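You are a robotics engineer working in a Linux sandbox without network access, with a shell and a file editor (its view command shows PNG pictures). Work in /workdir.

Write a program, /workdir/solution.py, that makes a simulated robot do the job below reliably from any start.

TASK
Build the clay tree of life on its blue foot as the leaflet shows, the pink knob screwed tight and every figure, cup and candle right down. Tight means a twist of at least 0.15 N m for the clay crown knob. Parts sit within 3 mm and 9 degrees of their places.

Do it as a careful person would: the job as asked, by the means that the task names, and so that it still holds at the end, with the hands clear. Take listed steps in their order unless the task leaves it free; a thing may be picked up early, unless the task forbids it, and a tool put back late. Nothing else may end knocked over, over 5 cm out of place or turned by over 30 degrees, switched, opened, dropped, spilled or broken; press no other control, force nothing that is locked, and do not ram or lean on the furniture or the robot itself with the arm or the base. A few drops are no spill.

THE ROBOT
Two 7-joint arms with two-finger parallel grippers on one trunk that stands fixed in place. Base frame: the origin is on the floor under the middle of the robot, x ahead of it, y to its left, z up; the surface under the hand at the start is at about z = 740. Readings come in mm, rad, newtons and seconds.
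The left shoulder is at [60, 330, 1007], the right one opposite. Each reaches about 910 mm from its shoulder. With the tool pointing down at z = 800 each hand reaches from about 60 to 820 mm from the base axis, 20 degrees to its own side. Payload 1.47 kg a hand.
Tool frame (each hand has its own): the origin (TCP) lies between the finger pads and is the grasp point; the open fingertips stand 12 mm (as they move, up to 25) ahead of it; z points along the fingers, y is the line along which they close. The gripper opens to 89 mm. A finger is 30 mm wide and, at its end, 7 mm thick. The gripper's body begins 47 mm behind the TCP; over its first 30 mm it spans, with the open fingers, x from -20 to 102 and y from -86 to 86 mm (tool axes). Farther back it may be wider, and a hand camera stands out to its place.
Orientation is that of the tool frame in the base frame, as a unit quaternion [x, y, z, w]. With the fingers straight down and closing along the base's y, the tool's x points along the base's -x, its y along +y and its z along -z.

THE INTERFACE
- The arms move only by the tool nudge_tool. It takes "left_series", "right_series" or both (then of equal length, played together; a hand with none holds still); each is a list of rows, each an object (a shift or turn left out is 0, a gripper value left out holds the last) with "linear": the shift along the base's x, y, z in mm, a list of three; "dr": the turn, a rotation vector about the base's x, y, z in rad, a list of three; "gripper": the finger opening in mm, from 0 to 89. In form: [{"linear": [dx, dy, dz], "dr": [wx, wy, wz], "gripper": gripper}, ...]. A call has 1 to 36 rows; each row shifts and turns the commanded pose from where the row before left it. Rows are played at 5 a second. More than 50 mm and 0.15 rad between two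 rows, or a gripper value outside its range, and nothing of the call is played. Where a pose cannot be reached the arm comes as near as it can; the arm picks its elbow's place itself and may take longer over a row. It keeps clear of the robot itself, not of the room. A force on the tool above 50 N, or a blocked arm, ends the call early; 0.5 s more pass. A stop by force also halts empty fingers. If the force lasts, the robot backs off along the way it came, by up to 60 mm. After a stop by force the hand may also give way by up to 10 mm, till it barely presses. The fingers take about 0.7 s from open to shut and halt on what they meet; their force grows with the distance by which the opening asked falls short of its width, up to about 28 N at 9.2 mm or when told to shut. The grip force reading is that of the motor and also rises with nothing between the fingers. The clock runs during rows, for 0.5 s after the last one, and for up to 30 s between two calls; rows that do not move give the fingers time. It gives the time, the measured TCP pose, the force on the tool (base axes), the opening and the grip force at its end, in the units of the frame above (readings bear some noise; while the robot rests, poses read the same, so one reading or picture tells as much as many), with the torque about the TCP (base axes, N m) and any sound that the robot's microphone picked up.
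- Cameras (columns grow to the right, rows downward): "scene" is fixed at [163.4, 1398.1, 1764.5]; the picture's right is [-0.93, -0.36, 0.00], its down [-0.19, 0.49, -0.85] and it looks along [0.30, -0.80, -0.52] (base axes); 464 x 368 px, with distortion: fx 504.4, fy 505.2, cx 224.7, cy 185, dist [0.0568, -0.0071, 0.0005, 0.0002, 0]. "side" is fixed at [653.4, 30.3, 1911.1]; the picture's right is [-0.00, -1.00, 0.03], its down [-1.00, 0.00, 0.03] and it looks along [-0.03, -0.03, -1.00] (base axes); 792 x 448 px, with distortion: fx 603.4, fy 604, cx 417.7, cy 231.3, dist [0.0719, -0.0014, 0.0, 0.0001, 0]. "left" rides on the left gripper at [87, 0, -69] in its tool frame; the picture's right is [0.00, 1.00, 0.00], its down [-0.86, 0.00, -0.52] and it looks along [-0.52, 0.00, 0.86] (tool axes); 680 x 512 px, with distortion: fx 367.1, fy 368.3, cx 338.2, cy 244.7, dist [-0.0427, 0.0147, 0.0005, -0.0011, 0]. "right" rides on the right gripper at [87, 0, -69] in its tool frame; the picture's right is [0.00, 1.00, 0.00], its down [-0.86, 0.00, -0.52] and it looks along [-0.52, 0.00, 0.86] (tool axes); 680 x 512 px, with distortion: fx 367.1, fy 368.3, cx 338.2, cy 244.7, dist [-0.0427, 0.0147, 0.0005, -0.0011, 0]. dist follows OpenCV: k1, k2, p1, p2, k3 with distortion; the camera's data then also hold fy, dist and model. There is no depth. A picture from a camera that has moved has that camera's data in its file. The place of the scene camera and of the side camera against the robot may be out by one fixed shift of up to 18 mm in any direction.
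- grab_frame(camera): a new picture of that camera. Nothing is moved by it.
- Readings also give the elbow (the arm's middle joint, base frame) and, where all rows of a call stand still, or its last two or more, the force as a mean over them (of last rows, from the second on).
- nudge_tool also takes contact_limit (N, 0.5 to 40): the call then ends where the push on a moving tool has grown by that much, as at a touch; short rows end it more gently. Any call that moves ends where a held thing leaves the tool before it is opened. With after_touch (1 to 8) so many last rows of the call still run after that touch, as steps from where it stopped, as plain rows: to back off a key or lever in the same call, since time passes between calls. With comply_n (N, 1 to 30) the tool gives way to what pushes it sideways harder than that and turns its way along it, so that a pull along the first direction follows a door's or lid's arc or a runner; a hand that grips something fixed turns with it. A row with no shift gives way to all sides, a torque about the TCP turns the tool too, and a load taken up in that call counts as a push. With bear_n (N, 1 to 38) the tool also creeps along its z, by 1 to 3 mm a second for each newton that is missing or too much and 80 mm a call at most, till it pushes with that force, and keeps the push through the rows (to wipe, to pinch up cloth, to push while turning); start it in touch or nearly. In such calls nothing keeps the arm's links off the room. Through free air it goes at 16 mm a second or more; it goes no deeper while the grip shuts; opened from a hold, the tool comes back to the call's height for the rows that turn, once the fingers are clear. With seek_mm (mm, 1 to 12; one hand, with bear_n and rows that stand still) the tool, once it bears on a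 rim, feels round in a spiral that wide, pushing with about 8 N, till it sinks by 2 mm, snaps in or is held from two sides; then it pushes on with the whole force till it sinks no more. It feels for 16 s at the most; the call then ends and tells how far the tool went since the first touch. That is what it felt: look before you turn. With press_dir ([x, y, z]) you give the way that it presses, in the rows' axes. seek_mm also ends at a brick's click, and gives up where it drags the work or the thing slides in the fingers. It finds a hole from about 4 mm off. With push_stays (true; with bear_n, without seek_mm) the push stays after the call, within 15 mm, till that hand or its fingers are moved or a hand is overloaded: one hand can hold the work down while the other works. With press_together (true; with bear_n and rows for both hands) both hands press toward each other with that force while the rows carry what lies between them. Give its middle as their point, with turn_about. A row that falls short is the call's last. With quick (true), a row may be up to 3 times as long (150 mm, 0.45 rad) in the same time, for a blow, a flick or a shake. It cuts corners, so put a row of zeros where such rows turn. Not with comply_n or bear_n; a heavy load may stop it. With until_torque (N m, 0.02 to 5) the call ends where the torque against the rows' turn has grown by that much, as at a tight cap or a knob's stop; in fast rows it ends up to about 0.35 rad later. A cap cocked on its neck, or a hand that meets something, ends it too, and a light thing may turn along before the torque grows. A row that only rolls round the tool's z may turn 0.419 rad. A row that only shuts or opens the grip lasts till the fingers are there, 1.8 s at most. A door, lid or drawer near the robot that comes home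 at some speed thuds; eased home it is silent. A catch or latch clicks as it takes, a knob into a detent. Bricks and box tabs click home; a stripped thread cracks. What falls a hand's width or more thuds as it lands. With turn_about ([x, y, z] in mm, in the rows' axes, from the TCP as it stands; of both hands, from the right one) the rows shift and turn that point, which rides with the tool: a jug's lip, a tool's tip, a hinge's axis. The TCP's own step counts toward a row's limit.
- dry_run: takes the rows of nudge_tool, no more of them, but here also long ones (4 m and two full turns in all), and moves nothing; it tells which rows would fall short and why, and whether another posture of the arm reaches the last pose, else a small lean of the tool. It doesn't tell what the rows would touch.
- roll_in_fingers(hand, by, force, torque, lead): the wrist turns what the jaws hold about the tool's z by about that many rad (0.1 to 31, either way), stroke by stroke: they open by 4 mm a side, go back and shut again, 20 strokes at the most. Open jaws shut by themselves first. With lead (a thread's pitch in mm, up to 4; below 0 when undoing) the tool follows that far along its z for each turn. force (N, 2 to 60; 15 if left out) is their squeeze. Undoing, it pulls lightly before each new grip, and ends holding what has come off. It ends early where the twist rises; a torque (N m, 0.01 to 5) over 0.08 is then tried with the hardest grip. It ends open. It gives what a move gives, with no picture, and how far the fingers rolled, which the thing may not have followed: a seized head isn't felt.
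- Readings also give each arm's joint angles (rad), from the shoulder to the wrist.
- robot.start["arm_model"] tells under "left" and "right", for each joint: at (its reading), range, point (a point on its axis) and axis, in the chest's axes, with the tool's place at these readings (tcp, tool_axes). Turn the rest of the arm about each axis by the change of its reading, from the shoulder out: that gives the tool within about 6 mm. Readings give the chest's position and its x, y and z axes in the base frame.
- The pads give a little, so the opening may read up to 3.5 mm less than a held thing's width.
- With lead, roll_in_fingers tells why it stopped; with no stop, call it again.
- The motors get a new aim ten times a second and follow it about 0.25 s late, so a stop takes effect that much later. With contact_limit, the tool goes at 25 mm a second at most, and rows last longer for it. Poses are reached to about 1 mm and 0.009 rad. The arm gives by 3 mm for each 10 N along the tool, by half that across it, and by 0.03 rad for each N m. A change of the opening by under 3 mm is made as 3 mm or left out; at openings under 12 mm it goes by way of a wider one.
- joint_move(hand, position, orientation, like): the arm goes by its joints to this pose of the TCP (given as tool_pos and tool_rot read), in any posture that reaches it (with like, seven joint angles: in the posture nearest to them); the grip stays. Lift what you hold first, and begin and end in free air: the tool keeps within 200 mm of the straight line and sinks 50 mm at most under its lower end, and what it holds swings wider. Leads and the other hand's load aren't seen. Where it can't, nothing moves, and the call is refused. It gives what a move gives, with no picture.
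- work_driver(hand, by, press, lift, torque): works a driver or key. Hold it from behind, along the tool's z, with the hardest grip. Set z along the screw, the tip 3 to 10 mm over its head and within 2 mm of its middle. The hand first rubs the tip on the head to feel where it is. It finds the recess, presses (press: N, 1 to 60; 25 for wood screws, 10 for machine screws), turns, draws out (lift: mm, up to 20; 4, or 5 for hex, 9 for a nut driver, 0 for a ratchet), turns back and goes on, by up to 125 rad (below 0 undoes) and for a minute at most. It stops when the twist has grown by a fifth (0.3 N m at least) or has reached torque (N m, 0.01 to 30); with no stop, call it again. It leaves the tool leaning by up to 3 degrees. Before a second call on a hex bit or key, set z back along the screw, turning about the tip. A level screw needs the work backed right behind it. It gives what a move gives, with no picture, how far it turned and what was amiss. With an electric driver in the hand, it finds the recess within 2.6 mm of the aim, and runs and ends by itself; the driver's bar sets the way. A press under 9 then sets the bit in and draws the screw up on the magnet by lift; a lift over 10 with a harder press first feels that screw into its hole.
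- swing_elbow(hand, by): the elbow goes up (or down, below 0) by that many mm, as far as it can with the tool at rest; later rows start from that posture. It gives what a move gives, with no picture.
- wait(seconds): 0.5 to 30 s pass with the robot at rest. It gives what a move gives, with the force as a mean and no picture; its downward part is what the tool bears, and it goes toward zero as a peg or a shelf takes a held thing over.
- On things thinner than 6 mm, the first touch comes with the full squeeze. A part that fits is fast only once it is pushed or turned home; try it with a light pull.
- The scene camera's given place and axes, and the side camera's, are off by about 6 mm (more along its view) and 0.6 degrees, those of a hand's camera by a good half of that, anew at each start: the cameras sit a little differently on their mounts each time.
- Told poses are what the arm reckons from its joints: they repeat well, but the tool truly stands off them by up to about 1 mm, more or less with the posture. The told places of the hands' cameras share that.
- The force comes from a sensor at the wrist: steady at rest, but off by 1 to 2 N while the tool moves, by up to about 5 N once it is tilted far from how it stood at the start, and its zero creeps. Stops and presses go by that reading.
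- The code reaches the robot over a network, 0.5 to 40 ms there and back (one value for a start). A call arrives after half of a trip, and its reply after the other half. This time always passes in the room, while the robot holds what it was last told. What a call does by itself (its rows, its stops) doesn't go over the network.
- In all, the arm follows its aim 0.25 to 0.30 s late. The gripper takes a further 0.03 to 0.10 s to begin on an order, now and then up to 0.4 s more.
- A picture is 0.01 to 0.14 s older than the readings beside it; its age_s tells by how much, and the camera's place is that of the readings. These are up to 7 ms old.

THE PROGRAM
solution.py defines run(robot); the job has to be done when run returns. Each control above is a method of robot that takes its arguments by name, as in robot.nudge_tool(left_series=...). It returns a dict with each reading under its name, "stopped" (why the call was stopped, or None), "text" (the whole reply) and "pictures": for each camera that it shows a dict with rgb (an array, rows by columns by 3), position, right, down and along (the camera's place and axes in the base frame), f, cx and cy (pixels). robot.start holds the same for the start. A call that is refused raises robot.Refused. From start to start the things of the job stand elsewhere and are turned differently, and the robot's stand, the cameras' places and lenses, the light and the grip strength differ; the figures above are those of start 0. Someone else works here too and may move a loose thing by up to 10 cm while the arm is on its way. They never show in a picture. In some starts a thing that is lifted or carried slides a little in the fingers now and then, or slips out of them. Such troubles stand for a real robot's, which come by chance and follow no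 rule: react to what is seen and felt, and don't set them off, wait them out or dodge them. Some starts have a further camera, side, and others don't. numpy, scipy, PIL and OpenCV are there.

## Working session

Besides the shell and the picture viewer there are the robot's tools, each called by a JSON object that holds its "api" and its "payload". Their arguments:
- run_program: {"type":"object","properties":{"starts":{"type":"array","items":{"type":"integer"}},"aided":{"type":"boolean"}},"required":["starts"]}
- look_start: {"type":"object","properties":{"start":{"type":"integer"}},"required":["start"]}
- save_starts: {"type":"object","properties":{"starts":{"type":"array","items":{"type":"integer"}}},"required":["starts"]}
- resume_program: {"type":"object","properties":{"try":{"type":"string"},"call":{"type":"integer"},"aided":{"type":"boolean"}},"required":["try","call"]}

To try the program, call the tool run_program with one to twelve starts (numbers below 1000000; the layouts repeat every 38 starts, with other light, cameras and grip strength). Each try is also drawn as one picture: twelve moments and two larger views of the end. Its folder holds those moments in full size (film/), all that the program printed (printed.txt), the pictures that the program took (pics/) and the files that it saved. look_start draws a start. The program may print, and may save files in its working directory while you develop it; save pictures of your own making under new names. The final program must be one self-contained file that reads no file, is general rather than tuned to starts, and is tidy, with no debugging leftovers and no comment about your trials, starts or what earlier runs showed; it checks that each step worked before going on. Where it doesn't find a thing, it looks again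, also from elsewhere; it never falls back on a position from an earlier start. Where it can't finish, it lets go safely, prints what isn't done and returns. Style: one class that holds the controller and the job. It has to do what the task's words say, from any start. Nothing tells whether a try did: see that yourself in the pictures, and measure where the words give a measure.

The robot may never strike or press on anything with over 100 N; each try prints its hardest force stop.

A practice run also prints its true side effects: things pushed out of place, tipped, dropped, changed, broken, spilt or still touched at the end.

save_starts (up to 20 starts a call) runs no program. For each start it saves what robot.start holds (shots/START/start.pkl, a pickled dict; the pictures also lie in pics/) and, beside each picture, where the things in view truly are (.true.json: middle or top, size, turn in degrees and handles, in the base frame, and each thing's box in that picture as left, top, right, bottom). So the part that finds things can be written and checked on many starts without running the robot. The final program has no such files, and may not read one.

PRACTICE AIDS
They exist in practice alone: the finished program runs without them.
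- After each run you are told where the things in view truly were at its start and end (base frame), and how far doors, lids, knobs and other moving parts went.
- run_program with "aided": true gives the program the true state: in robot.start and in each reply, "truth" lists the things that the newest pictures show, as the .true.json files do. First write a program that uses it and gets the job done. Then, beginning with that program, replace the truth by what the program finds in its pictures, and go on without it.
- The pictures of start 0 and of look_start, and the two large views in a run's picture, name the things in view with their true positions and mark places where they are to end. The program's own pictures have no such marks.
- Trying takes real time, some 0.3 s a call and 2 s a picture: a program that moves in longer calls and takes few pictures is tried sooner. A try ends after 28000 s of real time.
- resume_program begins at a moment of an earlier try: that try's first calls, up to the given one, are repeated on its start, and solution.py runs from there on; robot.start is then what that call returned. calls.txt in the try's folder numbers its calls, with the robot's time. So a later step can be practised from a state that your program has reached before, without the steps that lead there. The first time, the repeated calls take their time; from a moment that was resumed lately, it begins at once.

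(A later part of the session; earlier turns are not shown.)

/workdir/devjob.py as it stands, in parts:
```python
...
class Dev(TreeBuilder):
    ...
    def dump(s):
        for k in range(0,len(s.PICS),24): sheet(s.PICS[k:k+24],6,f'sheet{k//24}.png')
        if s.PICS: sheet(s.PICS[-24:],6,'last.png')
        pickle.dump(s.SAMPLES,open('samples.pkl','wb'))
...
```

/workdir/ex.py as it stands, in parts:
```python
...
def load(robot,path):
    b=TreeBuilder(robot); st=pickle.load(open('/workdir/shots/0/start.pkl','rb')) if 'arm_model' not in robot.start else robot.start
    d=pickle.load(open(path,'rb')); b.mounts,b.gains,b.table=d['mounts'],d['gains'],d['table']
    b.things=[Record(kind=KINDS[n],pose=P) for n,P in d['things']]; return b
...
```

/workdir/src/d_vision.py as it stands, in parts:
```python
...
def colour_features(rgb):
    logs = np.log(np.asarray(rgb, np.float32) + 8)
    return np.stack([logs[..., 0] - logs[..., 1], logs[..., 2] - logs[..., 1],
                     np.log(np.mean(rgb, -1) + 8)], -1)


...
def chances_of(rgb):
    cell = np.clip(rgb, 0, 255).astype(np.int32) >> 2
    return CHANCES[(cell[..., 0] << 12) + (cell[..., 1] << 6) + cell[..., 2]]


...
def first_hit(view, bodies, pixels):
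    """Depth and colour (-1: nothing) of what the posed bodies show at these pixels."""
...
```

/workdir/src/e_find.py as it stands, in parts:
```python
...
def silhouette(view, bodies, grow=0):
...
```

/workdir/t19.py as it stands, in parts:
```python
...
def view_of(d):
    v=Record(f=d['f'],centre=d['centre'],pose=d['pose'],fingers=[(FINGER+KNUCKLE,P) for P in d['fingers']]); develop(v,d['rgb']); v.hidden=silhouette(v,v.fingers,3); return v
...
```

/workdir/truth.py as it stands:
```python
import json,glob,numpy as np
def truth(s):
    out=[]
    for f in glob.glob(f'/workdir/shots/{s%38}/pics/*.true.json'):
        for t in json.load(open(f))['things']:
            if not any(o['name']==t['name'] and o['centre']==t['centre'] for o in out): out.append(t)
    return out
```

```bash
cd /workdir && sed -n 401,800p src/h_job.py
```

```text
        now = self.obstacles(without=[thing])
        then = self.obstacles(without=[thing], coming=[each for each in earlier if each not in self.tree])
        usual, rise = grips(sort.name), self.lift_of(thing)
        target = self.choosers(self.seat_site(key, thing, then), usual)
        best = cheapest(self.choosers(site_of(sort, [thing.pose], rise, then), usual), target, limit)
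        if clearance(envelope(sort.name), thing.pose, then, 6) < min(6, clearance(envelope(sort.name), thing.pose, now, 6)):
            best = None
        if not detours or best and best.cost < 6:
            return best
        start, extra = site_of(sort, [thing.pose], rise, now), makeshift_grips(sort, thing.pose)
        sources = self.choosers(start, usual), self.choosers(only_first(start), extra)
        limit = best.cost - 1.5 if best else 2 * limit
        for rest in (rest for spot in self.free_spots(then) for rest in rests(thing, spot, self.table.height)):
            site = site_of(sort, [rest], 30, then)
            middle = self.choosers(site, usual)
            second = cheapest(middle, target, limit)
            for source, stop in zip(sources, (middle, self.choosers(site, extra))) if second else ():
                first = cheapest(source, stop, 2 * (limit - second.cost))
                if first:
                    best, limit = Record(**{**vars(first), "rest": rest}), second.cost + first.cost / 2 - 0.3
        return best

    def choose(self, key):
        """The loose part that is easiest to bring to this seat, and the hand for it."""
        things = self.loose(SEATS[key].kind)
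        things = [thing for thing in things if distance(thing.pose, self.seat_pose(key)) < 25] or things
        if not things:
            raise Trouble(f"no {SEATS[key].kind.name} is to be seen")
        for detours in (False, True):
            best = None
            for thing in things:
                plan = self.plan(thing, key, best[1].cost - 0.3 if best and not detours else 12.0, detours)
                best = (thing, plan) if plan else best
                if best and detours:
                    break
            if best:
                return best[0], best[1].hand
        return things[0], None

    def in_the_way(self, key):
        """A loose part that blocks this seat, or that the wide bough would shut in: with its own seat and a hand."""
        ghost = cKDTree(apply(self.seat_pose(key), SEATS[key].kind.skin))
        for thing in self.loose():
            own = [name for name, seat in SEATS.items() if seat.kind is thing.kind and name not in self.tree]
            gap = ghost.query(apply(thing.pose, thing.kind.skin))[0].min()
            if own and key not in own and gap < (100 if key == "wide bough" else 6):
                plan = self.plan(thing, own[-1])
                if plan and plan.rest is not None:
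                    return thing, own[-1], plan.hand
        return None

    # -- taking and setting down

    def approach(self, hand, use, goal):
        """Travels to a pose over the one to be used; if that fails, the use is shunned from then on."""
        try:
            self.travel(hand, goal)
        except Trouble:
            self.shunned[hand] += [use.tool] * 2
            raise

    def pick(self, hand, thing, use):
        """Takes the part as planned, once a last look has shown it unmoved, and lifts it."""
        way, rise = way_in(use.tool), self.lift_of(thing)
        hover = pose(HOVER * way) @ use.tool
        self.jaws(hand, use.opening)
        self.approach(hand, use, hover)
        if distance(thing.pose, self.doubted) > 2.5 \
                and shifted(thing, self.look(hand), self.bodies([thing], centre_of(thing))):
            self.doubted = thing.pose
            raise Trouble(f"the {thing.kind.name} has moved")
        try:
            self.glide(hand, pose(8 * way) @ use.tool, 5, contact_limit=6)
            self.glide(hand, use.tool, 2.5, contact_limit=6)
            self.jaws(hand, 0)
            if not -7 < self.width(hand) - use.grip.width < 3:
                raise Trouble(f"the fingers did not close on the {thing.kind.name}")
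        except Trouble:
            self.shunned[hand].append(use.tool)
            self.jaws(hand, use.opening)
            self.glide(hand, hover, 8)
            raise
        part = inverse(self.tool(hand)) @ use.place
        part[1, 3] = inverse(use.grip.tool)[1, 3]
        self.held[hand] = Record(thing=thing, part=part, width=self.width(hand), grip=use.grip, origin=use.place)
        self.glide(hand, shift(z=rise) @ use.tool, 8)

    def holding(self, hand):
        return hand in self.held and self.width(hand) > min(self.held[hand].width - 5, 5)

    def measure_hold(self, hand, views):
        """Finds where the part sits in the fingers; tells whether that is clear and as expected."""
        if not self.holding(hand):
            raise Trouble(f"the {self.held[hand].thing.kind.name} has slipped out of the fingers")
        hold, tool = self.held[hand], self.tool(hand)
        found = fit_held(hold.thing.kind, tool @ hold.part, views)
        before, hold.part = hold.part, inverse(tool) @ found.pose
        change = np.linalg.norm(apply(hold.part, (0, 0, -found.kind.stem)) - apply(before, (0, 0, -found.kind.stem)))
        return found.edges > 0.45 and change < 2.5

    def aim_held(self, hand, site):
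        """The best use of the present hold at the site."""
        hold = self.held[hand]
        grip = Record(**{**vars(hold.grip), "tool": inverse(hold.part)})
        use = chooser(self.arms[hand], site, [grip], self.shunned[hand]).best(0)
        if not use:
            raise Trouble(f"the {site.kind.name} can't be set down as it is held")
        return use

    def relocate(self, key, place):
        """Moves a part of the tree, and all that it carries."""
        change = place @ inverse(self.tree[key].pose)
        self.tree[key].pose = place
        for rider in [name for name in self.tree if name != "foot" and SEATS[name].carrier == key]:
            self.relocate(rider, change @ self.tree[rider].pose)

    def track(self, key, views):
        """Measures a part of the tree anew, after the parts that carry it."""
        if key != "foot":
            self.track(SEATS[key].carrier, views)
        thing = self.tree[key]
        others = self.bodies([thing], centre_of(thing))
        freedom = (3, 3, 0.1, 0.02, 0.02, 1.5) if key == "foot" else (1, 1, 0.15, 0.3, 0.3, 1.5)
        found = fit(thing.kind, thing.pose, views, freedom, others, (9, 6, 4, 3, 2))
        if key == "foot" and found.area < 2500:
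            return found
        if key == "foot" and found.edges < 0.3:
            self.foot_lost = True
            raise Trouble("the foot is no longer where it was")
        self.relocate(key, found.pose)
        return found

    def load_bodies(self, hand):
        hold = self.held[hand]
        return [(hold.thing.kind.solids, self.tool(hand) @ hold.part)]

    def witness(self, hand, own):
        """A view of the held part through the other hand's camera."""
        hold, tool = self.held[hand], self.tool(hand)
        body = [(gripper(round(self.width(hand))).solids, tool)]
        points = apply(tool @ hold.part, [(0, 0, -hold.thing.kind.stem), (0, 0, 3)])
        views = self.look_at(other(hand), points, 190, [own], body + self.bodies())
        for view in views:
            view.fingers = view.fingers + body
        return views

    def line_up(self, hand, key, careful):
        """Brings the held part just over its seat; returns its use there."""
        entry, thing, views = SEATS[key].entry, self.held[hand].thing, []
        for height in (45, 8):
            use = self.aim_held(hand, self.seat_site(key, thing, self.obstacles()))
            self.approach(hand, use, shift(z=entry + height) @ use.tool)
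            seen = [self.look(hand)]
            sure = self.measure_hold(hand, seen)
            if height < 45 and (careful or not sure):
                seen += self.witness(hand, seen[0])
                self.measure_hold(hand, seen)
            careful |= not sure
            for view in seen:
                view.fingers = view.fingers + self.load_bodies(hand)
            views += seen
            self.track(SEATS[key].carrier, views)
        self.park(other(hand))
        site = self.seat_site(key, thing, self.obstacles())
        site.penalties = np.array([0 if length(place, use.place) < 40 else np.inf for place in site.places])
        return self.aim_held(hand, site)

    def lower(self, hand, goal, entry, lowest):
        """Lowers the held part step by step, giving way sideways, till it bears; returns its height over the goal."""
        height, offset = entry + 3, np.zeros(2)
        self.glide(hand, shift(z=height) @ goal, 6)
        free = self.force(hand)
        while height > lowest:
            height -= 2 if height > entry - 22 else np.clip(height - 4, 2, 12)
            self.glide(hand, shift(*offset, height) @ goal, 6)
            push = self.force(hand) - free
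            if push[2] > 2.5 and (push[2] > 7 or height < 2 or np.linalg.norm(push[:2]) < 0.25 * push[2]):
                break
            if np.linalg.norm(push[:2]) > 0.7:
                offset = np.clip(offset + np.clip(push[:2] / 2.5, -1, 1), -5, 5)
        return self.tool(hand)[2, 3] - goal[2, 3]

    def release(self, hand, use):
        hold = self.held.pop(hand)
        hold.thing.pose = self.tool(hand) @ hold.part
        self.jaws(hand, use.opening)
        self.glide(hand, pose(HOVER * way_in(use.tool)) @ self.aims[hand].pose, 10)
        return hold.thing

    def aim_low(self, hand, places):
        """The best use of the present hold at these poses, or as little over them as the fingers allow."""
        for lift in (0, 2, 4, 7, 12):
            site = site_of(self.held[hand].thing.kind, shift(z=lift) @ np.array(places), 30, self.obstacles())
            with contextlib.suppress(Trouble):
                return self.aim_held(hand, site), lift
        raise Trouble(f"the {site.kind.name} can't be laid down as it is held")

    def lay_aside(self, hand, places):
        """Lays the held part down in one of these poses."""
        use, lift = self.aim_low(hand, places)
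        self.approach(hand, use, shift(z=35) @ use.tool)
        self.measure_hold(hand, [self.look(hand)])
        use, lift = self.aim_low(hand, [shift(z=-lift) @ use.place])
        entry = 2 + self.held[hand].thing.kind.stem * (use.place[2, 2] > 0.99)
        self.travel(hand, shift(z=entry + 10) @ use.tool)
        self.lower(hand, use.tool, entry, -3 - lift)
        self.release(hand, use)

    def put_away(self, hand):
        """Puts the held part back, or else on a bare place: lying well if that can be, or just as it is held."""
        hold, bare, height = self.held[hand], self.free_spots(self.obstacles()), self.table.height
        attitude = pose(axes=(self.tool(hand) @ hold.part)[:3, :3])
        for places in ([hold.origin], [rest for spot in bare for rest in rests(hold.thing, spot, height)],
                       [resting(hold.thing.kind, turn(Z, yaw) @ attitude, np.r_[spot, 0], Z, height)
                        for spot in bare for yaw in range(0, 360, 60)]):
            with contextlib.suppress(Trouble):
                if self.holding(hand):
                    self.lay_aside(hand, places)

    def insert(self, hand, key):
        """Sets the held part into its seat and lets go."""
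        entry, slack = SEATS[key].entry, SCREW_TRAVEL * (key == "knob")
        for attempt, nudge in enumerate([(0, 0), (0, 0), (2, 0), (-2, 0), (0, 2), (0, -2)]):
            use = self.line_up(hand, key, attempt > 0 or SEATS[key].kind.name == "bird")
            left = self.lower(hand, shift(*nudge) @ use.tool, entry, -7)
            if left < 3 + slack:
                break
            self.glide(hand, shift(z=entry + 10 - left) @ self.aims[hand].pose, 8)
        else:
            raise Trouble(f"the {key} does not go in")
        if key == "knob":
            self.spin(hand, 12)
        thing = self.release(hand, use)
        thing.pose = shift(z=slack / 2) @ use.place
        self.measure_seated(thing, key, [self.look(hand)])

    def measure_seated(self, thing, key, views, degrees=4.5):
        """Measures a part at its seat, and counts it to the tree just if it sits right there."""
        self.track(SEATS[key].carrier, views)
        others = self.bodies([thing], centre_of(thing))
        found = fit(thing.kind, thing.pose, views, (0.7, 0.7, 3, 1, 1, 8), others, (12, 8, 6, 4, 3, 2))
        thing.pose = found.pose
        if found.edges > 0.4 and self.in_place(thing, key, degrees):
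            self.tree[key] = thing
        else:
            self.tree.pop(key, None)
        return found

    # -- the knob

    def spin(self, hand, radians):
        """Rolls the knob along its thread; tells whether it has begun to bind."""
        stopped = self.call("roll_in_fingers", hand=hand, by=radians, force=20, torque=0.06,
                            lead=PITCH * np.sign(radians))
        self.reset_aim(hand)
        return bool(stopped)

    def straddle_knob(self, hand, grip):
        """Measures the knob and centres the open fingers on it, with the wrist at the middle of its range."""
        knob, arm, start = self.tree["knob"], self.arms[hand], self.aims[hand].pose
        view = self.look(hand)
        knob.pose = fit(knob.kind, knob.pose, [view], (0.4, 0.4, 5, 0.1, 0.1, 0.1), reaches=(25, 15, 8, 4, 2)).pose
        centred = pose(apply(knob.pose, grip.tool[:3, 3])) @ aligning(start[:3, 2], -Z) @ pose(axes=start[:3, :3])
        back = -np.degrees(self.angles(hand)[6]) * np.sign(arm.axes[6] @ arm.tool[:3, 2])
        self.play(hand, eased([start @ turn(Z, back * k / 8) for k in range(9)], 47))
        self.glide(hand, centred @ turn(Z, back), 5, contact_limit=6)
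        return knob.pose[2, 3] - self.seat_pose("knob")[2, 3]

    def tighten(self):
        """Spins the knob down till it binds, then twists it tight while pressing the foot onto the table."""
        knob = self.tree["knob"]
        site = site_of(knob.kind, [knob.pose], 0, self.obstacles(without=[knob]), axial=True)
        choosers = self.choosers(site, grips("knob"))
        plan = cheapest(choosers, choosers, 30)
        if not plan:
            raise Trouble("the knob can't be gripped from above")
        hand, use, binds = plan.hand, plan.pick, False
        self.ready(hand)
        self.jaws(hand, use.opening)
        self.approach(hand, use, shift(z=HOVER) @ use.tool)
        for _ in range(8):
            height = self.straddle_knob(hand, use.grip)
            if binds and height < 1.2:
                break
            if binds:
                self.spin(hand, -4)
            binds = self.spin(hand, 15)
        else:
            raise Trouble("the knob does not run down its thread")
        self.jaws(hand, 0)
        start = self.aims[hand].pose
        self.play(hand, [start] * 5, bear_n=10)
        stopped = self.play(hand, [self.aims[hand].pose @ turn(Z, 1.5 * k) for k in range(1, 73)],
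                            bear_n=10, until_torque=TWIST)
        twist = self.now[f"{hand}_torque"][2]
        self.jaws(hand, use.opening)
        self.glide(hand, shift(z=HOVER) @ self.aims[hand].pose, 10)
        self.track("narrow bough", [self.look(hand)])
        self.tight = bool(stopped) and "torque" in stopped
        self.twist = twist

    # -- the job

    def install(self, key):
        """Makes one move toward filling this seat."""
        obstacle = self.in_the_way(key)
        thing, own, hand = obstacle or (lambda thing, hand: (thing, key, hand))(*self.choose(key))
        self.examine(hand, thing)
        if self.in_place(thing, key):
            self.tree[key] = thing
            return
        plan = self.plan(thing, own)
        if not plan or obstacle and plan.rest is None:
            raise Trouble(f"the {thing.kind.name} can't be gripped where it lies")
        self.ready(plan.hand)
        self.pick(plan.hand, thing, plan.pick)
        if plan.rest is None:
            self.insert(plan.hand, key)
        else:
            self.lay_aside(plan.hand, [plan.rest])

    def recover(self, step):
        """Empties the hands, and finds again what has got lost."""
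        for hand in list(self.held):
            self.put_away(hand)
            if self.holding(hand):
                raise Trouble(f"the {self.held[hand].thing.kind.name} can't be put down")
            if hand in self.held:
                self.forget(self.held.pop(hand).thing)
                self.last_seen = self.tool(hand)[:3, 3]
        if self.foot_lost:
            self.find_foot()
        if step in SEATS and SEATS[step].kind.name in self.missing() \
                and np.linalg.norm((self.last_seen - self.seat_pose(step)[:3, 3])[:2]) < 80:
            self.search_seat(step)
        self.search(self.last_seen)

    def inspect(self):
        """Looks the finished tree over; a part that is out of place counts as loose again."""
        for side in (90, -90):
            point = apply(self.tree["foot"].pose, (side, 0, 110))
            views = self.look_round(point, 260)
            for key, thing in list(self.tree.items()):
                if thing.kind.stem and (thing.pose[:3, 3] - self.tree["foot"].pose[:3, 3])[1] * side > -500:
                    if agreement(thing.kind, [thing.pose], views, others=self.bodies([thing]))[1][0] > 120:
                        self.measure_seated(thing, key, views, 8)

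    def plant(self):
        """Takes the foot as the root of the tree, with its x along the row of boughs."""
        foot = self.loose(KINDS["foot"])[0]
        yaw = heading(foot.pose[:3, 0])
        foot.pose = foot.pose @ turn(Z, 90 + wrap(yaw, 90) - yaw)
        self.tree["foot"] = foot

    def to_do(self):
        steps = [key for key in SEATS if key not in self.tree]
        later = [key for key in steps if list(SEATS).index(key) > list(SEATS).index("knob")]
        return steps if self.tight else steps[:len(steps) - len(later)] + [TIGHTENING] + later

    def advance(self, step):
        try:
            self.tighten() if step == TIGHTENING else self.install(step)
        except Trouble as trouble:
            print(f"{step}: {trouble}")
            for _ in range(3):
                with contextlib.suppress(Trouble):
                    return self.recover(step)

    def work(self):
        """Takes the steps in their order, each again and again till it has worked."""
        tries = collections.Counter()
        while self.to_do() and tries[self.to_do()[0]] < 12:
            step = self.to_do()[0]
            tries[step] += 1
            self.advance(step)

    def build(self):
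        self.survey()
        self.plant()
        self.search(centre_of(self.tree["foot"]))
        self.work()
        if not self.to_do():
            self.inspect()
            self.work()
        for hand in HANDS:
            self.park(hand)
```

```bash
cd /workdir && cat devjob.py; cat L; cat t21.py; cat t20.py; cat t19.py; cat t11.py; cat both.sh; nproc; free -g
```

```text
# development wrapper round TreeBuilder: logging, checkpoints, overlays
from lib import *
import lib,time,traceback
np.set_printoptions(suppress=True,precision=1,linewidth=170)
LOG=open('log.txt','w',buffering=1) if os.getcwd()!='/workdir' else sys.stdout
def log(*a): print(*a,file=LOG)
lib.print=lambda *a:None
class Counter:
    def __init__(s,robot,n): s.r=robot; s.n=n; s.start=robot.start; s.Refused=robot.Refused; s.truth={}
    def __getattr__(s,name):
        f=getattr(s.r,name)
        def g(**k):
            s.n+=1; t=time.time(); out=f(**k); s.__dict__['wall']=s.__dict__.get('wall',0)+time.time()-t
            if 'sound' in out['text'] or 'heard' in out['text']: log(f'   [{s.n}] SOUND',[l for l in out['text'].split('\n') if 'sound' in l or 'heard' in l])
            if out.get('stopped'): log(f'   [{s.n}] STOP {name}:',out['stopped'])
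            if name=='dry_run' and 'short' in out['text']: log(f'   [{s.n}] dry:',out['text'][:230])
            if name in('joint_move',): log(f'   [{s.n}] {name}',out['text'][:0])
            if 'truth' in out: s.truth=out['truth']
            return out
        return g
def lean(T): return f"{angle(T[:3,2],-Z)*np.sign(T[2,0]+1e-6):.0f}"
def pk(t): return (t.kind.name,t.pose)
class Dev(TreeBuilder):
    PICS=[]; SAMPLES=[]
    def pic(s,v,bodies,tag): s.PICS.append(lab(overlay(v,bodies,pad=30,size=250,flip=False),tag))
    def dump(s):
        for k in range(0,len(s.PICS),24): sheet(s.PICS[k:k+24],6,f'sheet{k//24}.png')
        if s.PICS: sheet(s.PICS[-24:],6,'last.png')
        pickle.dump(s.SAMPLES,open('samples.pkl','wb'))
    def keep(s,tag,v,bodies): s.SAMPLES.append((tag,dict(rgb=np.uint8(np.clip(v.rgb,0,255)),f=v.f,centre=v.centre,pose=v.pose,fingers=[P for _,P in v.fingers[:2]]),bodies))
    def checkpoint(s,tag):
        ix=lambda t:[i for i,x in enumerate(s.things) if x is t][0]
        d=dict(tight=s.tight,mounts=s.mounts,gains=s.gains,table=s.table,things=[pk(t) for t in s.things],tree={k:ix(t) for k,t in s.tree.items()},aims=s.aims,
               held={h:{**vars(g),'thing':ix(g.thing)} for h,g in s.held.items()},start={k:v for k,v in s.start0.items() if k!='pictures'})
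        pickle.dump(d,open(f'state{s.robot.n}.pkl','wb')); log(f'== call {s.robot.n} t{s.now["t"]:.0f} cpu{time.process_time():.0f} wall{s.robot.__dict__.get("wall",0):.0f} {tag}')
    def choose(s,key):
        t,h=super().choose(key); log(' choose',h,t.pose[:3,3],'tilt',round(angle(t.pose[:3,2],Z))); return t,h
    def examine(s,hand,thing):
        P=thing.pose; super().examine(hand,thing); vs=s.lastviews; f=fit(thing.kind,thing.pose,vs,[1e-3]*6,s.bodies([thing]),(2,))
        log(' examine d',centre_of(thing)-apply(P,thing.kind.centre),f'rot{difference(thing.kind,P,thing.pose):.0f} e{f.edges:.2f} c{f.colour:.2f} n{len(vs)}')
    def look_round(s,*a,**k): s.lastviews=super().look_round(*a,**k); return s.lastviews
    def search(s,near):
        if s.parts_missing(): log(' SEARCH',near,s.missing())
        n=len(s.things); super().search(near)
        for t in s.things[n:]: log('  found',t.kind.name,t.pose[:3,3],'tilt',round(angle(t.pose[:3,2],Z)),f'e{t.edges:.2f}')
    def survey(s):
        super().survey(); log('survey missing',s.missing(),'table',s.table.height)
    def advance(s,step):
        if step==s.until: s.checkpoint('STOP before '+step); raise StopIteration
        s.checkpoint(step); super().advance(step)
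    until=None
    def recover(s,step):
        log(' TROUBLE',sys.exc_info()[1]); 
        try: super().recover(step)
        except Trouble as e: log(' TROUBLE in recover',e); raise
    def straddle_knob(s,hand,grip):
        h=super().straddle_knob(hand,grip); log(f'  knob at {h:.1f}'); return h
    def tighten(s): super().tighten(); log(' tight',s.tight,s.twist)
    def inspect(s): s.checkpoint('inspect'); super().inspect()
    def forget(s,thing): log('  forget',thing.kind.name,thing.pose[:3,3]); super().forget(thing)
    def plan(s,thing,key,limit=12.,detours=None):
        p=super().plan(thing,key,limit,True if detours is None else detours)
        if detours is None and p: log(f' plan {p.hand} w{p.pick.grip.width} pick {lean(p.pick.tool)}/{p.pick.gap:.0f} o{p.pick.opening} place {lean(p.place.tool)}/{p.place.gap:.0f} c{p.cost:.1f}','' if p.rest is None else f'REST {p.rest[:3,3]} t{angle(p.rest[:3,2],Z):.0f}')
        return p
    def pick(s,hand,thing,use):
        super().pick(hand,thing,use)
        if abs(s.width(hand)-s.held[hand].width)>1: log(' lifted w',s.width(hand))
    def jaws(s,hand,o):
        super().jaws(hand,o)
        if o==0: log('  shut to',s.width(hand),'F',s.force(hand))
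    def measure_hold(s,hand,views):
        g=s.held[hand]; P=g.part; ok=super().measure_hold(hand,views); T=s.tool(hand); k=g.thing.kind
        f=fit(k,T@g.part,views,[1e-3]*6,reaches=(2,))
        log(f'  hold n{len(views)} d',apply(g.part,k.centre)-apply(P,k.centre),'r',np.degrees(rotation_between(P,g.part)),f'e{f.edges:.2f} c{f.colour:.2f}',ok)
        s.pic(views[-1],[(k.solids,T@g.part)],f'{k.name} {len(views)}'); s.keep('hold',views[-1],[(k.name,T@g.part)]); return ok
    def track(s,key,views):
        P=s.tree[key].pose; f=super().track(key,views)
        if (key!='foot' or f.area>2500) and (distance(P,f.pose)>1.5 or length(P,f.pose)>7 or f.edges<.5): log(f'  track {key} d',f.pose[:3,3]-P[:3,3],'r',np.degrees(rotation_between(P,f.pose)),f'e{f.edges:.2f} c{f.colour:.2f} a{f.area:.0f}'); return f
    def lower(s,hand,goal,entry,lowest):
        s.trace=[]; out=super().lower(hand,goal,entry,lowest); F0=s.trace[0][1]
        log(f'  lower left {out:.1f} off',s.tool(hand)[:2,3]-goal[:2,3],' '.join(f'{z-goal[2,3]:.0f}:{F-F0}' for z,F in s.trace[1:] if np.linalg.norm(F-F0)>.6)); s.trace=None; return out
    trace=None
    def glide(s,hand,*a,**k):
        super().glide(hand,*a,**k)
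        if s.trace is not None: s.trace.append((s.tool(hand)[2,3],s.force(hand)))
    def measure_seated(s,t,key,views,degrees=4.5):
        f=super().measure_seated(t,key,views,degrees); S=s.seat_pose(key)
        log(f' seated {key} d',t.pose[:3,3]-S[:3,3],f'rot{difference(t.kind,S,t.pose):.1f} e{f.edges:.2f} c{f.colour:.2f} a{f.area:.0f}','' if key in s.tree else 'NOT OK'); s.pic(views[-1],bodies_of([t]),key); s.keep('seat',views[-1],[pk(x) for x in s.tree.values()]); return f
def begin(robot,path=None,cls=None):
    cls=cls or Dev
    if not path:
        b=cls(Counter(robot,0)); b.start0=robot.start; return b
    d=pickle.load(open(path,'rb')); n=int(os.path.basename(path)[5:-4])
    c=Counter(robot,n); c.start={**d['start'],**robot.start,'arm_model':d['start']['arm_model']}
    b=cls(c); b.start0=d['start']; b.mounts,b.gains,b.table,b.aims=d['mounts'],d['gains'],d['table'],d['aims']
    b.things=[Record(kind=KINDS[n],pose=P) for n,P in d['things']]; b.tree={k:b.things[i] for k,i in d['tree'].items()}
    b.tight=d.get('tight','knob' in b.tree)
    b.held={h:Record(**{**g,'thing':b.things[g['thing']]}) for h,g in d['held'].items()}
    return b
def steps(b,until=None,whole=False):
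    b.until=until
    try:
        if whole: b.build()
        else:
            b.work()
            if not b.to_do(): b.inspect(); b.work()
            for h in HANDS: b.park(h)
        b.checkpoint(f'END todo {b.to_do()}')
    except StopIteration: pass
    except Exception: log(traceback.format_exc()[-1200:])
    b.dump()
def offline(path,cls=None):
    d=pickle.load(open(path,'rb')); return begin(Record(start=d['start'],Refused=KeyError),path,cls)
def topview(b,centre,half=150,extra=(),out='/workdir/tmp/a.png',k=2.5):
    im=np.full((int(2*half*k),)*2+(3,),200,np.uint8); pieces=[(apply(P,p.points),PAINT[p.colour]) for S,P in [*bodies_of(b.things),*extra] for p in S]
    for pts,c in sorted(pieces,key=lambda a:a[0][:,2].max()):
        h=cv2.convexHull(np.int32((half-(pts[:,1::-1]-np.array(centre[1::-1])))*k)); cv2.fillConvexPoly(im,h,c.tolist()); cv2.polylines(im,[h],True,(60,60,60))
    if out: cv2.imwrite(out,im[...,::-1])
    return im
def layout(S):
    b=offline('runs/013_start0/state42.pkl'); b.tree={}
    b.things=[Record(kind=KINDS[n],pose=P) for n,P in pickle.load(open(f'tmp/det{S}.pkl','rb'))]; b.plant(); f=b.tree['foot'].pose
    b.table.corners=np.float32([[f[0,3]+x,f[1,3]+y] for x,y in((-254,-644),(462,-644),(462,644),(-254,644))]); b.table.backdrop=backdrop(b.table); return b
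def survey_views(run):
    """the survey views of a run, rebuilt from its pictures and first checkpoint"""
    import json; from PIL import Image
    st=sorted(glob.glob(f'{run}/state*.pkl'),key=lambda p:int(p.split('state')[-1][:-4]))[0]; b=offline(st); V=[]
    for hand in HANDS:
        for k,n in enumerate([n for n in sorted(glob.glob(f'{run}/pics/*_{hand}.json')) if '000_' not in n][:7]):
            j=json.load(open(n)); j['rgb']=np.array(Image.open(n[:-4]+'png').convert('RGB')); C=camera_pose(j)
            s0=b.start0; j0=json.load(open(f'{run}/pics/000_{hand}.json')); T0=pose(s0[hand+'_tool_pos'],Rotation.from_quat(s0[hand+'_tool_rot']).as_matrix())
            T=C@inverse(camera_pose(j0))@T0
            V.append(make_view(j,C@b.mounts[hand],b.gains[hand],finger_bodies(T,35 if k==6 else 88.7)))
    return b,V
#!/bin/bash
# print the log of the newest run (or run number $1), from line pattern $2
d=$(ls -d /workdir/runs/${1:-}* | tail -1); echo $d; cat $d/log.txt
from devjob import *
b,V=survey_views('runs/021_start0')
R=[t for t in b.things if t.kind.name=='rack'][1]; good=[P for n,P in pickle.load(open('tmp/det0.pkl','rb')) if n=='rack'][1]
vs=best_views(V,centre_of(R),4); ims=[]
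for P in (R.pose,good):
    f=fit(R.kind,P,vs,[1e-3]*6,reaches=(2,)); print(f.edges,f.colour,f.gain)
for v in vs[:3]:
    ims.append(overlay(v,bodies_of([R]),pad=40,size=420,flip=False))
for v in vs[:3]:
    c=CHANCES[v.cell][...,COLOURS.index('rack')]; w=Record(**{**vars(v),'rgb':np.dstack([c*255]*3)})
    ims.append(overlay(w,bodies_of([R]),pad=40,size=420,flip=False))
sheet(ims,3,'tmp/a.png')
from t19 import *
ims=[]
def tool_of(d):
    a,b=d['fingers']; w=np.linalg.norm(a[:3,3]-b[:3,3]); return a@shift(0,-w/2,-finger_reach(w)),w
for r,ids in (('021_start0',(13,15,17,19)),('021_start2',(15,16,31,32,33))):
    S=pickle.load(open(f'runs/{r}/samples.pkl','rb'))
    for i in ids:
        tag,d,bodies=S[i]; v=view_of(d); k=KINDS[bodies[0][0]]; P=bodies[0][1]; T,w=tool_of(d)
        c=apply(inverse(T)@P,k.centre); c[1]=0
        t0=time.time()
        up=(inverse(T)@P)[:3,2]; base=heading((up[0],up[2]))
        places=np.array([T@pose((c[0]+x,0,c[2]+z))@turn(Y,90-base+a)@pose(-k.centre) for x in range(-16,17,4) for z in range(-16,17,4) for a in range(-40,41,10)])
        g=agreement(k,places,[v])[0]; o=np.argsort(-g)[:40:8]
        fs=[fit(k,places[j],[v],(4,4,4,8,8,8),reaches=(9,6,4,3,2,2)) for j in o]
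        f=max(fs,key=merit_of); Q=inverse(T)@f.pose
        print(r,i,'tip z %.1f'%finger_reach(w),'was',c,'now',apply(Q,k.centre),'tilt in world %.1f'%angle(f.pose[:3,2],Z),f'e{f.edges:.2f} c{f.colour:.2f}',[round(x.edges,2) for x in fs],round(time.time()-t0,1))
        ims.append(lab(overlay(v,bodies_of([f]),pad=35,size=290,flip=False),f'{r[9:]} {i}'))
sheet(ims,5,'tmp/a.png')
# show held samples of given kinds from runs
from devjob import *
def view_of(d):
    v=Record(f=d['f'],centre=d['centre'],pose=d['pose'],fingers=[(FINGER+KNUCKLE,P) for P in d['fingers']]); develop(v,d['rgb']); v.hidden=silhouette(v,v.fingers,3); return v
if __name__=='__main__':
    ims=[]
    for r in sys.argv[2:]:
        for i,(tag,d,bodies) in enumerate(pickle.load(open(f'runs/{r}/samples.pkl','rb'))):
            if tag=='hold' and sys.argv[1] in bodies[0][0]:
                ims.append(lab(overlay(view_of(d),[(KINDS[n].solids,P) for n,P in bodies],pad=35,size=290,flip=False),f'{r[:3]}.{r[9:]} {i}'))
    sheet(ims[:20],5,'tmp/a.png')
from t8 import *
from t9 import STARTS
rng=np.random.default_rng(0)
D=pickle.load(open('tmp/pix.pkl','rb'))
if os.path.exists('tmp/pix2.pkl'): D.update(pickle.load(open('tmp/pix2.pkl','rb')))
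if not os.path.exists('tmp/floor.pkl'):
    fl=[];fg=[]
    for s in STARTS:
        S,V=survey(s)
        for v in (V[0],V[4],V[5],V[7],V[11],V[12]):
            px=v.rgb[:110].reshape(-1,3); f=colour_features(px); px=px[(f[:,0]>0.4)&(f[:,0]<0.9)&(f[:,1]>-0.45)&(f[:,1]<0)]
            fl.append(px[rng.permutation(len(px))[:500]])
            px=v.rgb[cv2.erode(np.uint8(v.hidden),np.ones((11,11)))>0]; fg.append(px[rng.permutation(len(px))[:200]])
    pickle.dump((np.concatenate(fl),np.concatenate(fg)),open('tmp/floor.pkl','wb'))
fl,fg=pickle.load(open('tmp/floor.pkl','rb'))
D[('floor','floor')]=fl; D[('dark','finger')]=fg
names=['table','floor','rack','orange','yellow','teal','pink','red','purple','green','blue','white','dark']
K=dict(table=3,floor=1,rack=2,orange=2,yellow=3,teal=2,pink=2,red=2,purple=2,green=3,blue=2,white=2,dark=3)
F=[];L=[]
for i,n in enumerate(names):
    parts=[v for k,v in D.items() if k[0]==n and len(v)>500]
    v=np.concatenate([p[rng.integers(0,len(p),12000//len(parts))] for p in parts]); v=np.clip(v+rng.uniform(-2,2,v.shape),0,255)
    f=colour_features(v); f+=rng.normal(0,1,f.shape)*([.004,.006,.03] if n in('table','rack') else [.015,.02,.05])
    F.append(f);L.append(np.full(len(f),i))
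F=np.concatenate(F);L=np.concatenate(L)
C=[]
for i,n in enumerate(names):
    f=F[L==i]; u=np.linalg.svd((f-f.mean(0))*[1,1,.5],full_matrices=False)[2][0]; o=np.argsort(f@u)
    for ch in np.array_split(o,K[n]): C.append([i,1/K[n],np.median(f[ch],0),np.cov(f[ch].T)*.5])
cls=np.array([c[0] for c in C])
def dens(F):
    m=np.array([(((F-c[2])@np.linalg.inv(np.linalg.cholesky(c[3])).T)**2).sum(1) for c in C]).T
    return m,np.array([c[1]/np.sqrt(np.linalg.det(c[3])) for c in C])*(1+m/8)**-5.5
for it in range(40):
    m,p=dens(F); p=p*np.where(cls[None]==L[:,None],1,0.01); p/=p.sum(1,keepdims=True); p*=cls[None]==L[:,None]
    for j,c in enumerate(C):
        w=p[:,j]*11/(8+m[:,j]); c[2]=w@F/w.sum(); d=F-c[2]; c[3]=(d*w[:,None]).T@d/p[:,j].sum()+np.diag([1e-4,1e-4,1e-3]); c[1]=p[:,j].sum()/p[:,cls==c[0]].sum()
m,p=dens(F); P=np.array([p[:,cls==i].sum(1) for i in range(len(names))]).T; P/=P.sum(1,keepdims=True)
for i,n in enumerate(names):
    r=P[L==i].mean(0); print(n,' '.join(f'{names[j]}:{r[j]:.2f}' for j in np.argsort(-r)[:3]))
out='''
# ---------------------------------------------------------------- paints
# Each paint is a mix of blobs over log(red / green), log(blue / green) and log(brightness):
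# its name, the blob's weight, its middle and the lower triangle of its spread.

COLOURS = ("table", "floor", "rack", "orange", "yellow", "teal", "pink", "red", "purple", "green",
           "blue", "white", "dark")
WOOD = np.array([140.0, 108.0, 72.0])
PALETTE = (
'''
for i,w,mu,S in C:
    Lc=np.linalg.cholesky(S)
    out+=f'    ("{names[i]}", {w*(2 if i==0 else .5 if i==1 else 1):.2f}, ({", ".join(f"{x:.3f}" for x in mu)}), ({", ".join(f"{x:.3f}" for x in Lc[np.tril_indices(3)])})),\n'
open('src/c_palette.py','w').write(out+')\n')
export OMP_NUM_THREADS=1 OPENBLAS_NUM_THREADS=1; (python3 t8.py 0 2 8 9 12 14 > tmp/o1.txt 2>&1 & python3 t8.py 20 21 28 30 31 35 > tmp/o2.txt 2>&1; wait); cat tmp/o1.txt tmp/o2.txt; python3 -c "
import cv2,numpy as np
cv2.imwrite('tmp/a.png',np.vstack([cv2.imread('tmp/a0.png'),cv2.imread('tmp/a20.png')]))"
2
               total        used        free      shared  buff/cache   available
Mem:               3           0           3           0           0           3
Swap:              0           0           0
```

```bash
cd /workdir && ls runs/*/samples.pkl && cat t9.py | head -40; cat t10.py | head -40; cat t8.py; cat lib.py; cat ed.py; python3 - <<'E'
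import pickle
D=pickle.load(open('/workdir/tmp/pix.pkl','rb'))
print({k:len(v) for k,v in D.items()})
E
```

```text
runs/013_start0/samples.pkl
runs/014_start0/samples.pkl
runs/015_start0/samples.pkl
runs/016_start0/samples.pkl
runs/017_start0/samples.pkl
runs/018_start0/samples.pkl
runs/019_start0/samples.pkl
runs/020_start0/samples.pkl
runs/021_start0/samples.pkl
runs/021_start2/samples.pkl
# label survey pictures with truth-seeded fits, to train the palette
from t8 import *
STARTS=[0,2,8,9,12,14,20,21,28,30,31,35]
def seeded(s):
    S,V=survey(s)
    T=detect(V,740,{'foot':1,'rack':2,'wide bough':1,'narrow bough':1})
    for x in truth(s):
        n=NM.get(x['name'],x['name'])
        if 'bough' in n or x['tilt']>1: continue
        P=shift(*(np.array(x['centre'])-[0,0,MID[n]]))@turn(Z,x['yaw'])
        vs=best_views(V,P[:3,3]+[0,0,15],4)
        if not vs: continue
        th=fit(KINDS[n],P,vs,(1,1,.5,.02,.02,10),bodies_of(T),(3,2,2)); T.append(th)
    T+=detect(V,740,{'knob':1,'bird':2,'sun':1},T)
    return V,T
if __name__=='__main__':
  for s in map(int,sys.argv[1:]):
    V,T=seeded(s)
    pickle.dump([(t.kind.name,t.pose,t.edges,t.colour) for t in T],open(f'tmp/seed{s}.pkl','wb'))
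    print(s,' '.join(f"{t.kind.name[:4]}:{t.edges:.1f}/{t.colour:.1f}" for t in T),flush=True)
from t8 import *
from t9 import STARTS
rng=np.random.default_rng(0)
D={}
for s in STARTS:
    S,V=survey(s); T=[Record(kind=KINDS[n],pose=P) for n,P,e,c in pickle.load(open(f'tmp/seed{s}.pkl','rb'))]
    B=bodies_of(T)
    for v in V[:6]+V[7:13]:
        for th in T:
            m=silhouette(v,bodies_of([th]))&~v.hidden
            if th.kind.name=='rack': m&=rng.random(m.shape)<0.05
            if th.kind.name=='foot': m&=rng.random(m.shape)<0.3
            r,c=np.nonzero(m)
            if len(r)<20: continue
            px=np.c_[c,r].astype(float)
            d0,c0=first_hit(v,bodies_of([th]),px); d1,c1=first_hit(v,B,px); ok=(d0<=d1+1e-6)&(c0>=0)
            for o in ((1.3,0),(-1.3,0),(0,1.3),(0,-1.3)): ok&=first_hit(v,B,px+o)[1]==c0
            cell=v.cell[r,c]; rgb=np.c_[cell>>12,(cell>>6)&63,cell&63]*4+1.5
            for k in np.unique(c0[ok]): D.setdefault((COLOURS[k],th.kind.name),[]).append(rgb[ok&(c0==k)])
        # table: around the things
        far=silhouette(v,B,2)|v.hidden; near=silhouette(v,B,25)&~far
        r,c=np.nonzero(near&(rng.random(near.shape)<0.05)); cell=v.cell[r,c]
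        D.setdefault(('table','table'),[]).append(np.c_[cell>>12,(cell>>6)&63,cell&63]*4+1.5)
D={k:np.concatenate(v) for k,v in D.items()}
pickle.dump(D,open('tmp/pix.pkl','wb'))
ims=[]
for k,v in sorted(D.items()):
    f=colour_features(v); print(k,len(v),np.median(f,0).round(2),(np.subtract(*np.percentile(f,[84,16],0))/2).round(2))
    im=np.full((200,200,3),60,np.uint8); i=rng.permutation(len(v))[:20000]
    u=np.clip(np.int32((f[i,:2]*[1,-1]+[2,1.8])*45),0,199); im[u[:,1],u[:,0]]=np.clip(v[i]*1.3,0,255); ims.append(lab(im,k[0]+' '+k[1]))
sheet(ims,8,'tmp/a.png')
from lib import *
import time,ba
from truth import truth
NM={'short trunk bead':'short bead','tall trunk bead':'tall bead','wide clay bough':'wide bough','narrow clay bough':'narrow bough','clay marigold':'marigold','clay candle cup':'cup'}
MID={'short bead':11,'tall bead':22,'wide bough':25,'narrow bough':24,'marigold':6,'cup':5.5,'long candle':37.5,'short candle':27.5}
def fm(m): return f"{m[:3,3].round(2)} {(rotation_between(np.eye(4),m)*200).round(2)}"
def survey(s,verbose=False):
    S=pickle.load(open(f'runs/006_start{s}/shots.pkl','rb')); V={}; M={}
    for h in HANDS:
        P=[p for p in S if p['cam']==h]; gain=np.median([wood_gain(np.float32(p['rgb'])) for p in P],0)
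        V[h]=[make_view(p,camera_pose(p),gain,finger_bodies(pose(*p['tool']),p['width'])) for p in P]
        M[h]=calibrate(V[h][-2:],[],(22,14,8,4,3,2,2))[0]
        for v in V[h]: v.pose=v.pose@M[h]; v.hidden=silhouette(v,v.fingers,3)
    A=V['left']+V['right']
    table=Record(height=740.,corners=table_outline(A,740))
    T=detect(A,table,{k:KINDS[k].count for k in('foot','rack','wide bough','narrow bough')})
    for h in HANDS:
        m,dz=calibrate(V[h],T,(4,3,2,2))
        if verbose: print(s,h,fm(M[h]),'->',fm(M[h]@m),round(dz,2))
        for v in V[h]: v.pose=v.pose@m
    return S,A
if __name__=='__main__':
  ims=[]
  for s in map(int,sys.argv[1:]):
    t=time.time(); S,V=survey(s); table=Record(height=740.,corners=table_outline(V,740))
    T=detect(V,table,{k:v.count for k,v in KINDS.items()}); print(s,'time',round(time.time()-t),len(T),'missing',[k for k,v in KINDS.items() if sum(t.kind is v for t in T)<v.count])
    tr=truth(s); line=''
    for th in T:
        n=th.kind.name; e=''; tilt=angle(th.pose[:3,2],Z)
        c=[x for x in tr if NM.get(x['name'],x['name'])==n]; bad=th.edges<0.6 or th.colour<0.3
        if c:
            mid=apply(th.pose,[0,0,MID[n]]); x=min(c,key=lambda x:np.linalg.norm(mid-x['centre'])); e=f"{(mid-x['centre']).round(1)} tilt {x['tilt']}"
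            bad|=np.linalg.norm(mid-x['centre'])>3 or abs(tilt-x['tilt'])>8
        if bad: print(f"   {n:13s}{th.pose[:3,3].round(0)} t{tilt:.0f} e{th.edges:.2f} c{th.colour:.2f} g{th.gain:.0f}",e)
        if bad or n in('leaflet',): ims.append(lab(overlay((best_views(V,centre_of(th),1) or V)[0],bodies_of([th]),size=250),f'{s} {tilt:.0f}'))
    pickle.dump([(th.kind.name,th.pose) for th in T],open(f'tmp/det{s}.pkl','wb'))
  sheet(ims,6,f'tmp/a{sys.argv[1]}.png')
import glob,os,pickle,sys
def _load(upto):
    for f in sorted(glob.glob('/workdir/src/*.py')):
        if os.path.basename(f)[0]<=upto: exec(compile(open(f).read(),f,'exec'),globals())
_load(os.environ.get('UPTO','z'))
from sheet import sheet,lab
PAINT=np.array([(140,108,72),(90,40,40),(220,160,100),(255,100,0),(255,220,0),(0,200,200),(255,100,200),(220,0,0),(130,0,200),(0,180,0),(0,0,255),(255,255,255),(0,0,0)],np.uint8)
def mkview(p,gain=None):
    rgb,f,c=straightened(p); g=wood_gain(rgb) if gain is None else gain
    return Record(rgb=np.float32(rgb*g),f=f,centre=c,pose=camera_pose(p),gain=g)
def overlay(view,bodies,pad=12,size=420,edges=True,gamma=0.75,flip=True,others=()):
    px=np.concatenate([project(view,apply(T,s.points)) for S,T in bodies for s in S])
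    H,W=view.rgb.shape[:2]
    lo=np.maximum(px.min(0)-pad,0);hi=np.minimum(px.max(0)+pad,[W,H])
    if (hi<=lo+2).any(): return np.zeros((size,size,3),np.uint8)
    k=size/(hi-lo).max(); M=np.array([[k,0,-lo[0]*k],[0,k,-lo[1]*k]])
    im=cv2.warpAffine(np.uint8(255*(np.clip(view.rgb,0,255)/255)**gamma),M,tuple(np.int32((hi-lo)*k)),flags=cv2.INTER_CUBIC)
    if edges:
      for S,T in bodies:
        P,N,C=outline(view,S,T,[b for b in bodies if b[0] is not S or b[1] is not T]+list(others),spacing=max(0.7,5/k))
        for u in (project(view,P)-lo)*k: cv2.circle(im,tuple(np.int32(u*16)),12,(0,255,255),-1,cv2.LINE_AA,4)
    return im[::-1,::-1] if flip else im
class Ed:
    def __init__(s,p): s.p=p; s.s=open(p).read()
    def rep(s,a,b,cnt=1):
        assert s.s.count(a)>=1,a
        s.s=s.s.replace(a,b,cnt); return s
    def cut(s,a,b,new):
        i=s.s.index(a); j=s.s.index(b,i) if b else len(s.s)
        s.s=s.s[:i]+new+s.s[j:]; return s
    def __enter__(s): return s
    def __exit__(s,t,*a):
        if t is None: open(s.p,'w').write(s.s)
{('rack', 'rack'): 143232, ('yellow', 'narrow bough'): 34728, ('green', 'narrow bough'): 113258, ('orange', 'marigold'): 139166, ('dark', 'marigold'): 1006, ('orange', 'sun'): 23344, ('yellow', 'sun'): 53623, ('dark', 'sun'): 2371, ('yellow', 'bird'): 2519, ('teal', 'bird'): 9852, ('pink', 'bird'): 1518, ('dark', 'bird'): 887, ('table', 'table'): 349208, ('orange', 'bird'): 38, ('yellow', 'foot'): 16163, ('green', 'foot'): 36320, ('blue', 'foot'): 147638, ('yellow', 'wide bough'): 72977, ('green', 'wide bough'): 250873, ('dark', 'foot'): 16366, ('yellow', 'long candle'): 62600, ('blue', 'cup'): 50457, ('white', 'cup'): 132595, ('red', 'short candle'): 33898, ('red', 'short bead'): 72054, ('purple', 'tall bead'): 67905, ('pink', 'knob'):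 40920, ('dark', 'cup'): 24}
```

```bash
cd /workdir && cat > t22.py <<'E'
# close-range colour samples (held and seated parts) from runs -> tmp/pix2.pkl, with the present palette's chances
from t19 import *
rng=np.random.default_rng(0); D={}
for f in sorted(glob.glob('runs/*/samples.pkl')):
    for tag,d,bodies in pickle.load(open(f,'rb')):
        v=view_of(d); B=[(KINDS[n].solids,P) for n,P in bodies]
        for i,(n,P) in enumerate(bodies):
            if tag=='seat' and i<len(bodies)-1: continue
            k=KINDS[n]; q=fit(k,P,[v],[1e-3]*6,B[:i],(2,))
            if q.edges<0.55: continue
            m=silhouette(v,[B[i]])&~silhouette(v,v.fingers,5); r,c=np.nonzero(m); j=rng.permutation(len(r))[:1500]; r,c=r[j],c[j]; px=np.c_[c,r].astype(float)
            if not len(px): continue
            d0,c0=first_hit(v,[B[i]],px); d1,c1=first_hit(v,B,px); ok=(d0<=d1+1e-6)&(c0>=0)
            for o in ((4,0),(-4,0),(0,4),(0,-4)): ok&=first_hit(v,B,px+o)[1]==c0
            cell=v.cell[r,c]; rgb=np.c_[cell>>12,(cell>>6)&63,cell&63]*4+1.5
            for kk in np.unique(c0[ok]): D.setdefault((COLOURS[kk],tag+' '+n),[]).append(rgb[ok&(c0==kk)])
D={k:np.concatenate(v) for k,v in D.items()}
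for k,v in sorted(D.items()):
    if len(v)<300: continue
    f=colour_features(v); ch=chances_of(v).mean(0); o=np.argsort(-ch)[:2]
    print(k,len(v),np.median(f,0).round(2).tolist(),np.percentile(f[:,2],[5,95]).round(2).tolist(),' '.join(f'{COLOURS[j]}:{ch[j]:.2f}' for j in o))
pickle.dump(D,open('tmp/pix2all.pkl','wb'))
E
python3 t22.py
```

```text
('blue', 'hold cup') 1741 [-0.15, 0.56, 3.66] [2.6, 4.0] blue:0.71 dark:0.27
('blue', 'seat cup') 1137 [-0.21, 0.56, 4.0] [3.66, 4.51] blue:1.00 dark:0.00
('dark', 'hold bird') 334 [0.21, -0.27, 3.62] [3.38, 3.87] dark:0.97 white:0.02
('green', 'hold narrow bough') 2344 [-0.21, -0.79, 4.4] [3.38, 4.54] green:0.94 dark:0.05
('green', 'hold wide bough') 5072 [-0.19, -0.82, 3.9] [3.0, 4.54] green:0.91 dark:0.08
('green', 'seat narrow bough') 976 [-0.2, -0.78, 4.48] [3.79, 4.61] green:0.99 dark:0.01
('green', 'seat wide bough') 1543 [-0.19, -0.8, 4.05] [3.43, 4.73] green:0.97 dark:0.03
('orange', 'hold marigold') 19368 [0.77, -0.78, 4.12] [3.29, 4.61] orange:0.77 dark:0.12
('orange', 'hold sun') 1666 [0.79, -0.91, 4.28] [3.62, 4.82] orange:0.93 floor:0.04
('orange', 'seat marigold') 13914 [0.77, -0.8, 4.12] [3.43, 4.62] orange:0.82 dark:0.09
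('pink', 'hold bird') 1280 [1.03, 0.36, 4.05] [3.13, 4.55] pink:0.92 purple:0.03
('pink', 'hold knob') 10787 [0.88, 0.22, 4.12] [3.07, 4.61] pink:0.92 dark:0.03
('pink', 'seat bird') 452 [1.05, 0.36, 4.24] [4.03, 4.67] pink:1.00 red:0.00
('pink', 'seat knob') 2397 [0.88, 0.24, 4.51] [3.76, 4.86] pink:0.98 dark:0.01
('purple', 'hold tall bead') 2791 [0.46, 0.58, 4.16] [3.55, 4.74] purple:0.91 white:0.04
('purple', 'seat tall bead') 1179 [0.46, 0.6, 4.07] [3.76, 4.67] purple:0.95 white:0.02
('red', 'hold short bead') 1371 [1.12, -0.32, 3.87] [3.24, 4.83] red:0.70 pink:0.10
('red', 'hold short candle') 3881 [1.18, -0.26, 3.76] [3.0, 4.22] red:0.90 dark:0.05
('red', 'seat short bead') 1922 [1.15, -0.17, 3.93] [3.43, 4.51] red:0.88 floor:0.05
('red', 'seat short candle') 823 [1.27, -0.24, 4.26] [4.0, 4.55] red:0.97 floor:0.02
('teal', 'hold bird') 7729 [-0.31, -0.05, 4.2] [3.24, 4.83] teal:0.82 dark:0.14
('teal', 'seat bird') 2642 [-0.28, -0.07, 4.18] [3.62, 4.78] teal:0.93 dark:0.05
('white', 'hold cup') 10129 [0.14, -0.2, 4.22] [3.24, 4.91] dark:0.51 white:0.47
('white', 'seat cup') 4336 [0.13, -0.19, 4.65] [3.18, 5.14] white:0.73 dark:0.25
('yellow', 'hold bird') 1230 [0.4, -1.38, 4.12] [3.82, 4.51] yellow:0.94 dark:0.04
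('yellow', 'hold narrow bough') 338 [0.33, -1.26, 3.98] [3.29, 4.44] yellow:0.52 dark:0.27
('yellow', 'hold sun') 4633 [0.34, -1.33, 4.62] [3.93, 5.0] yellow:0.91 orange:0.03
('yellow', 'seat bird') 544 [0.38, -1.38, 4.38] [4.12, 4.84] yellow:0.99 dark:0.01
```

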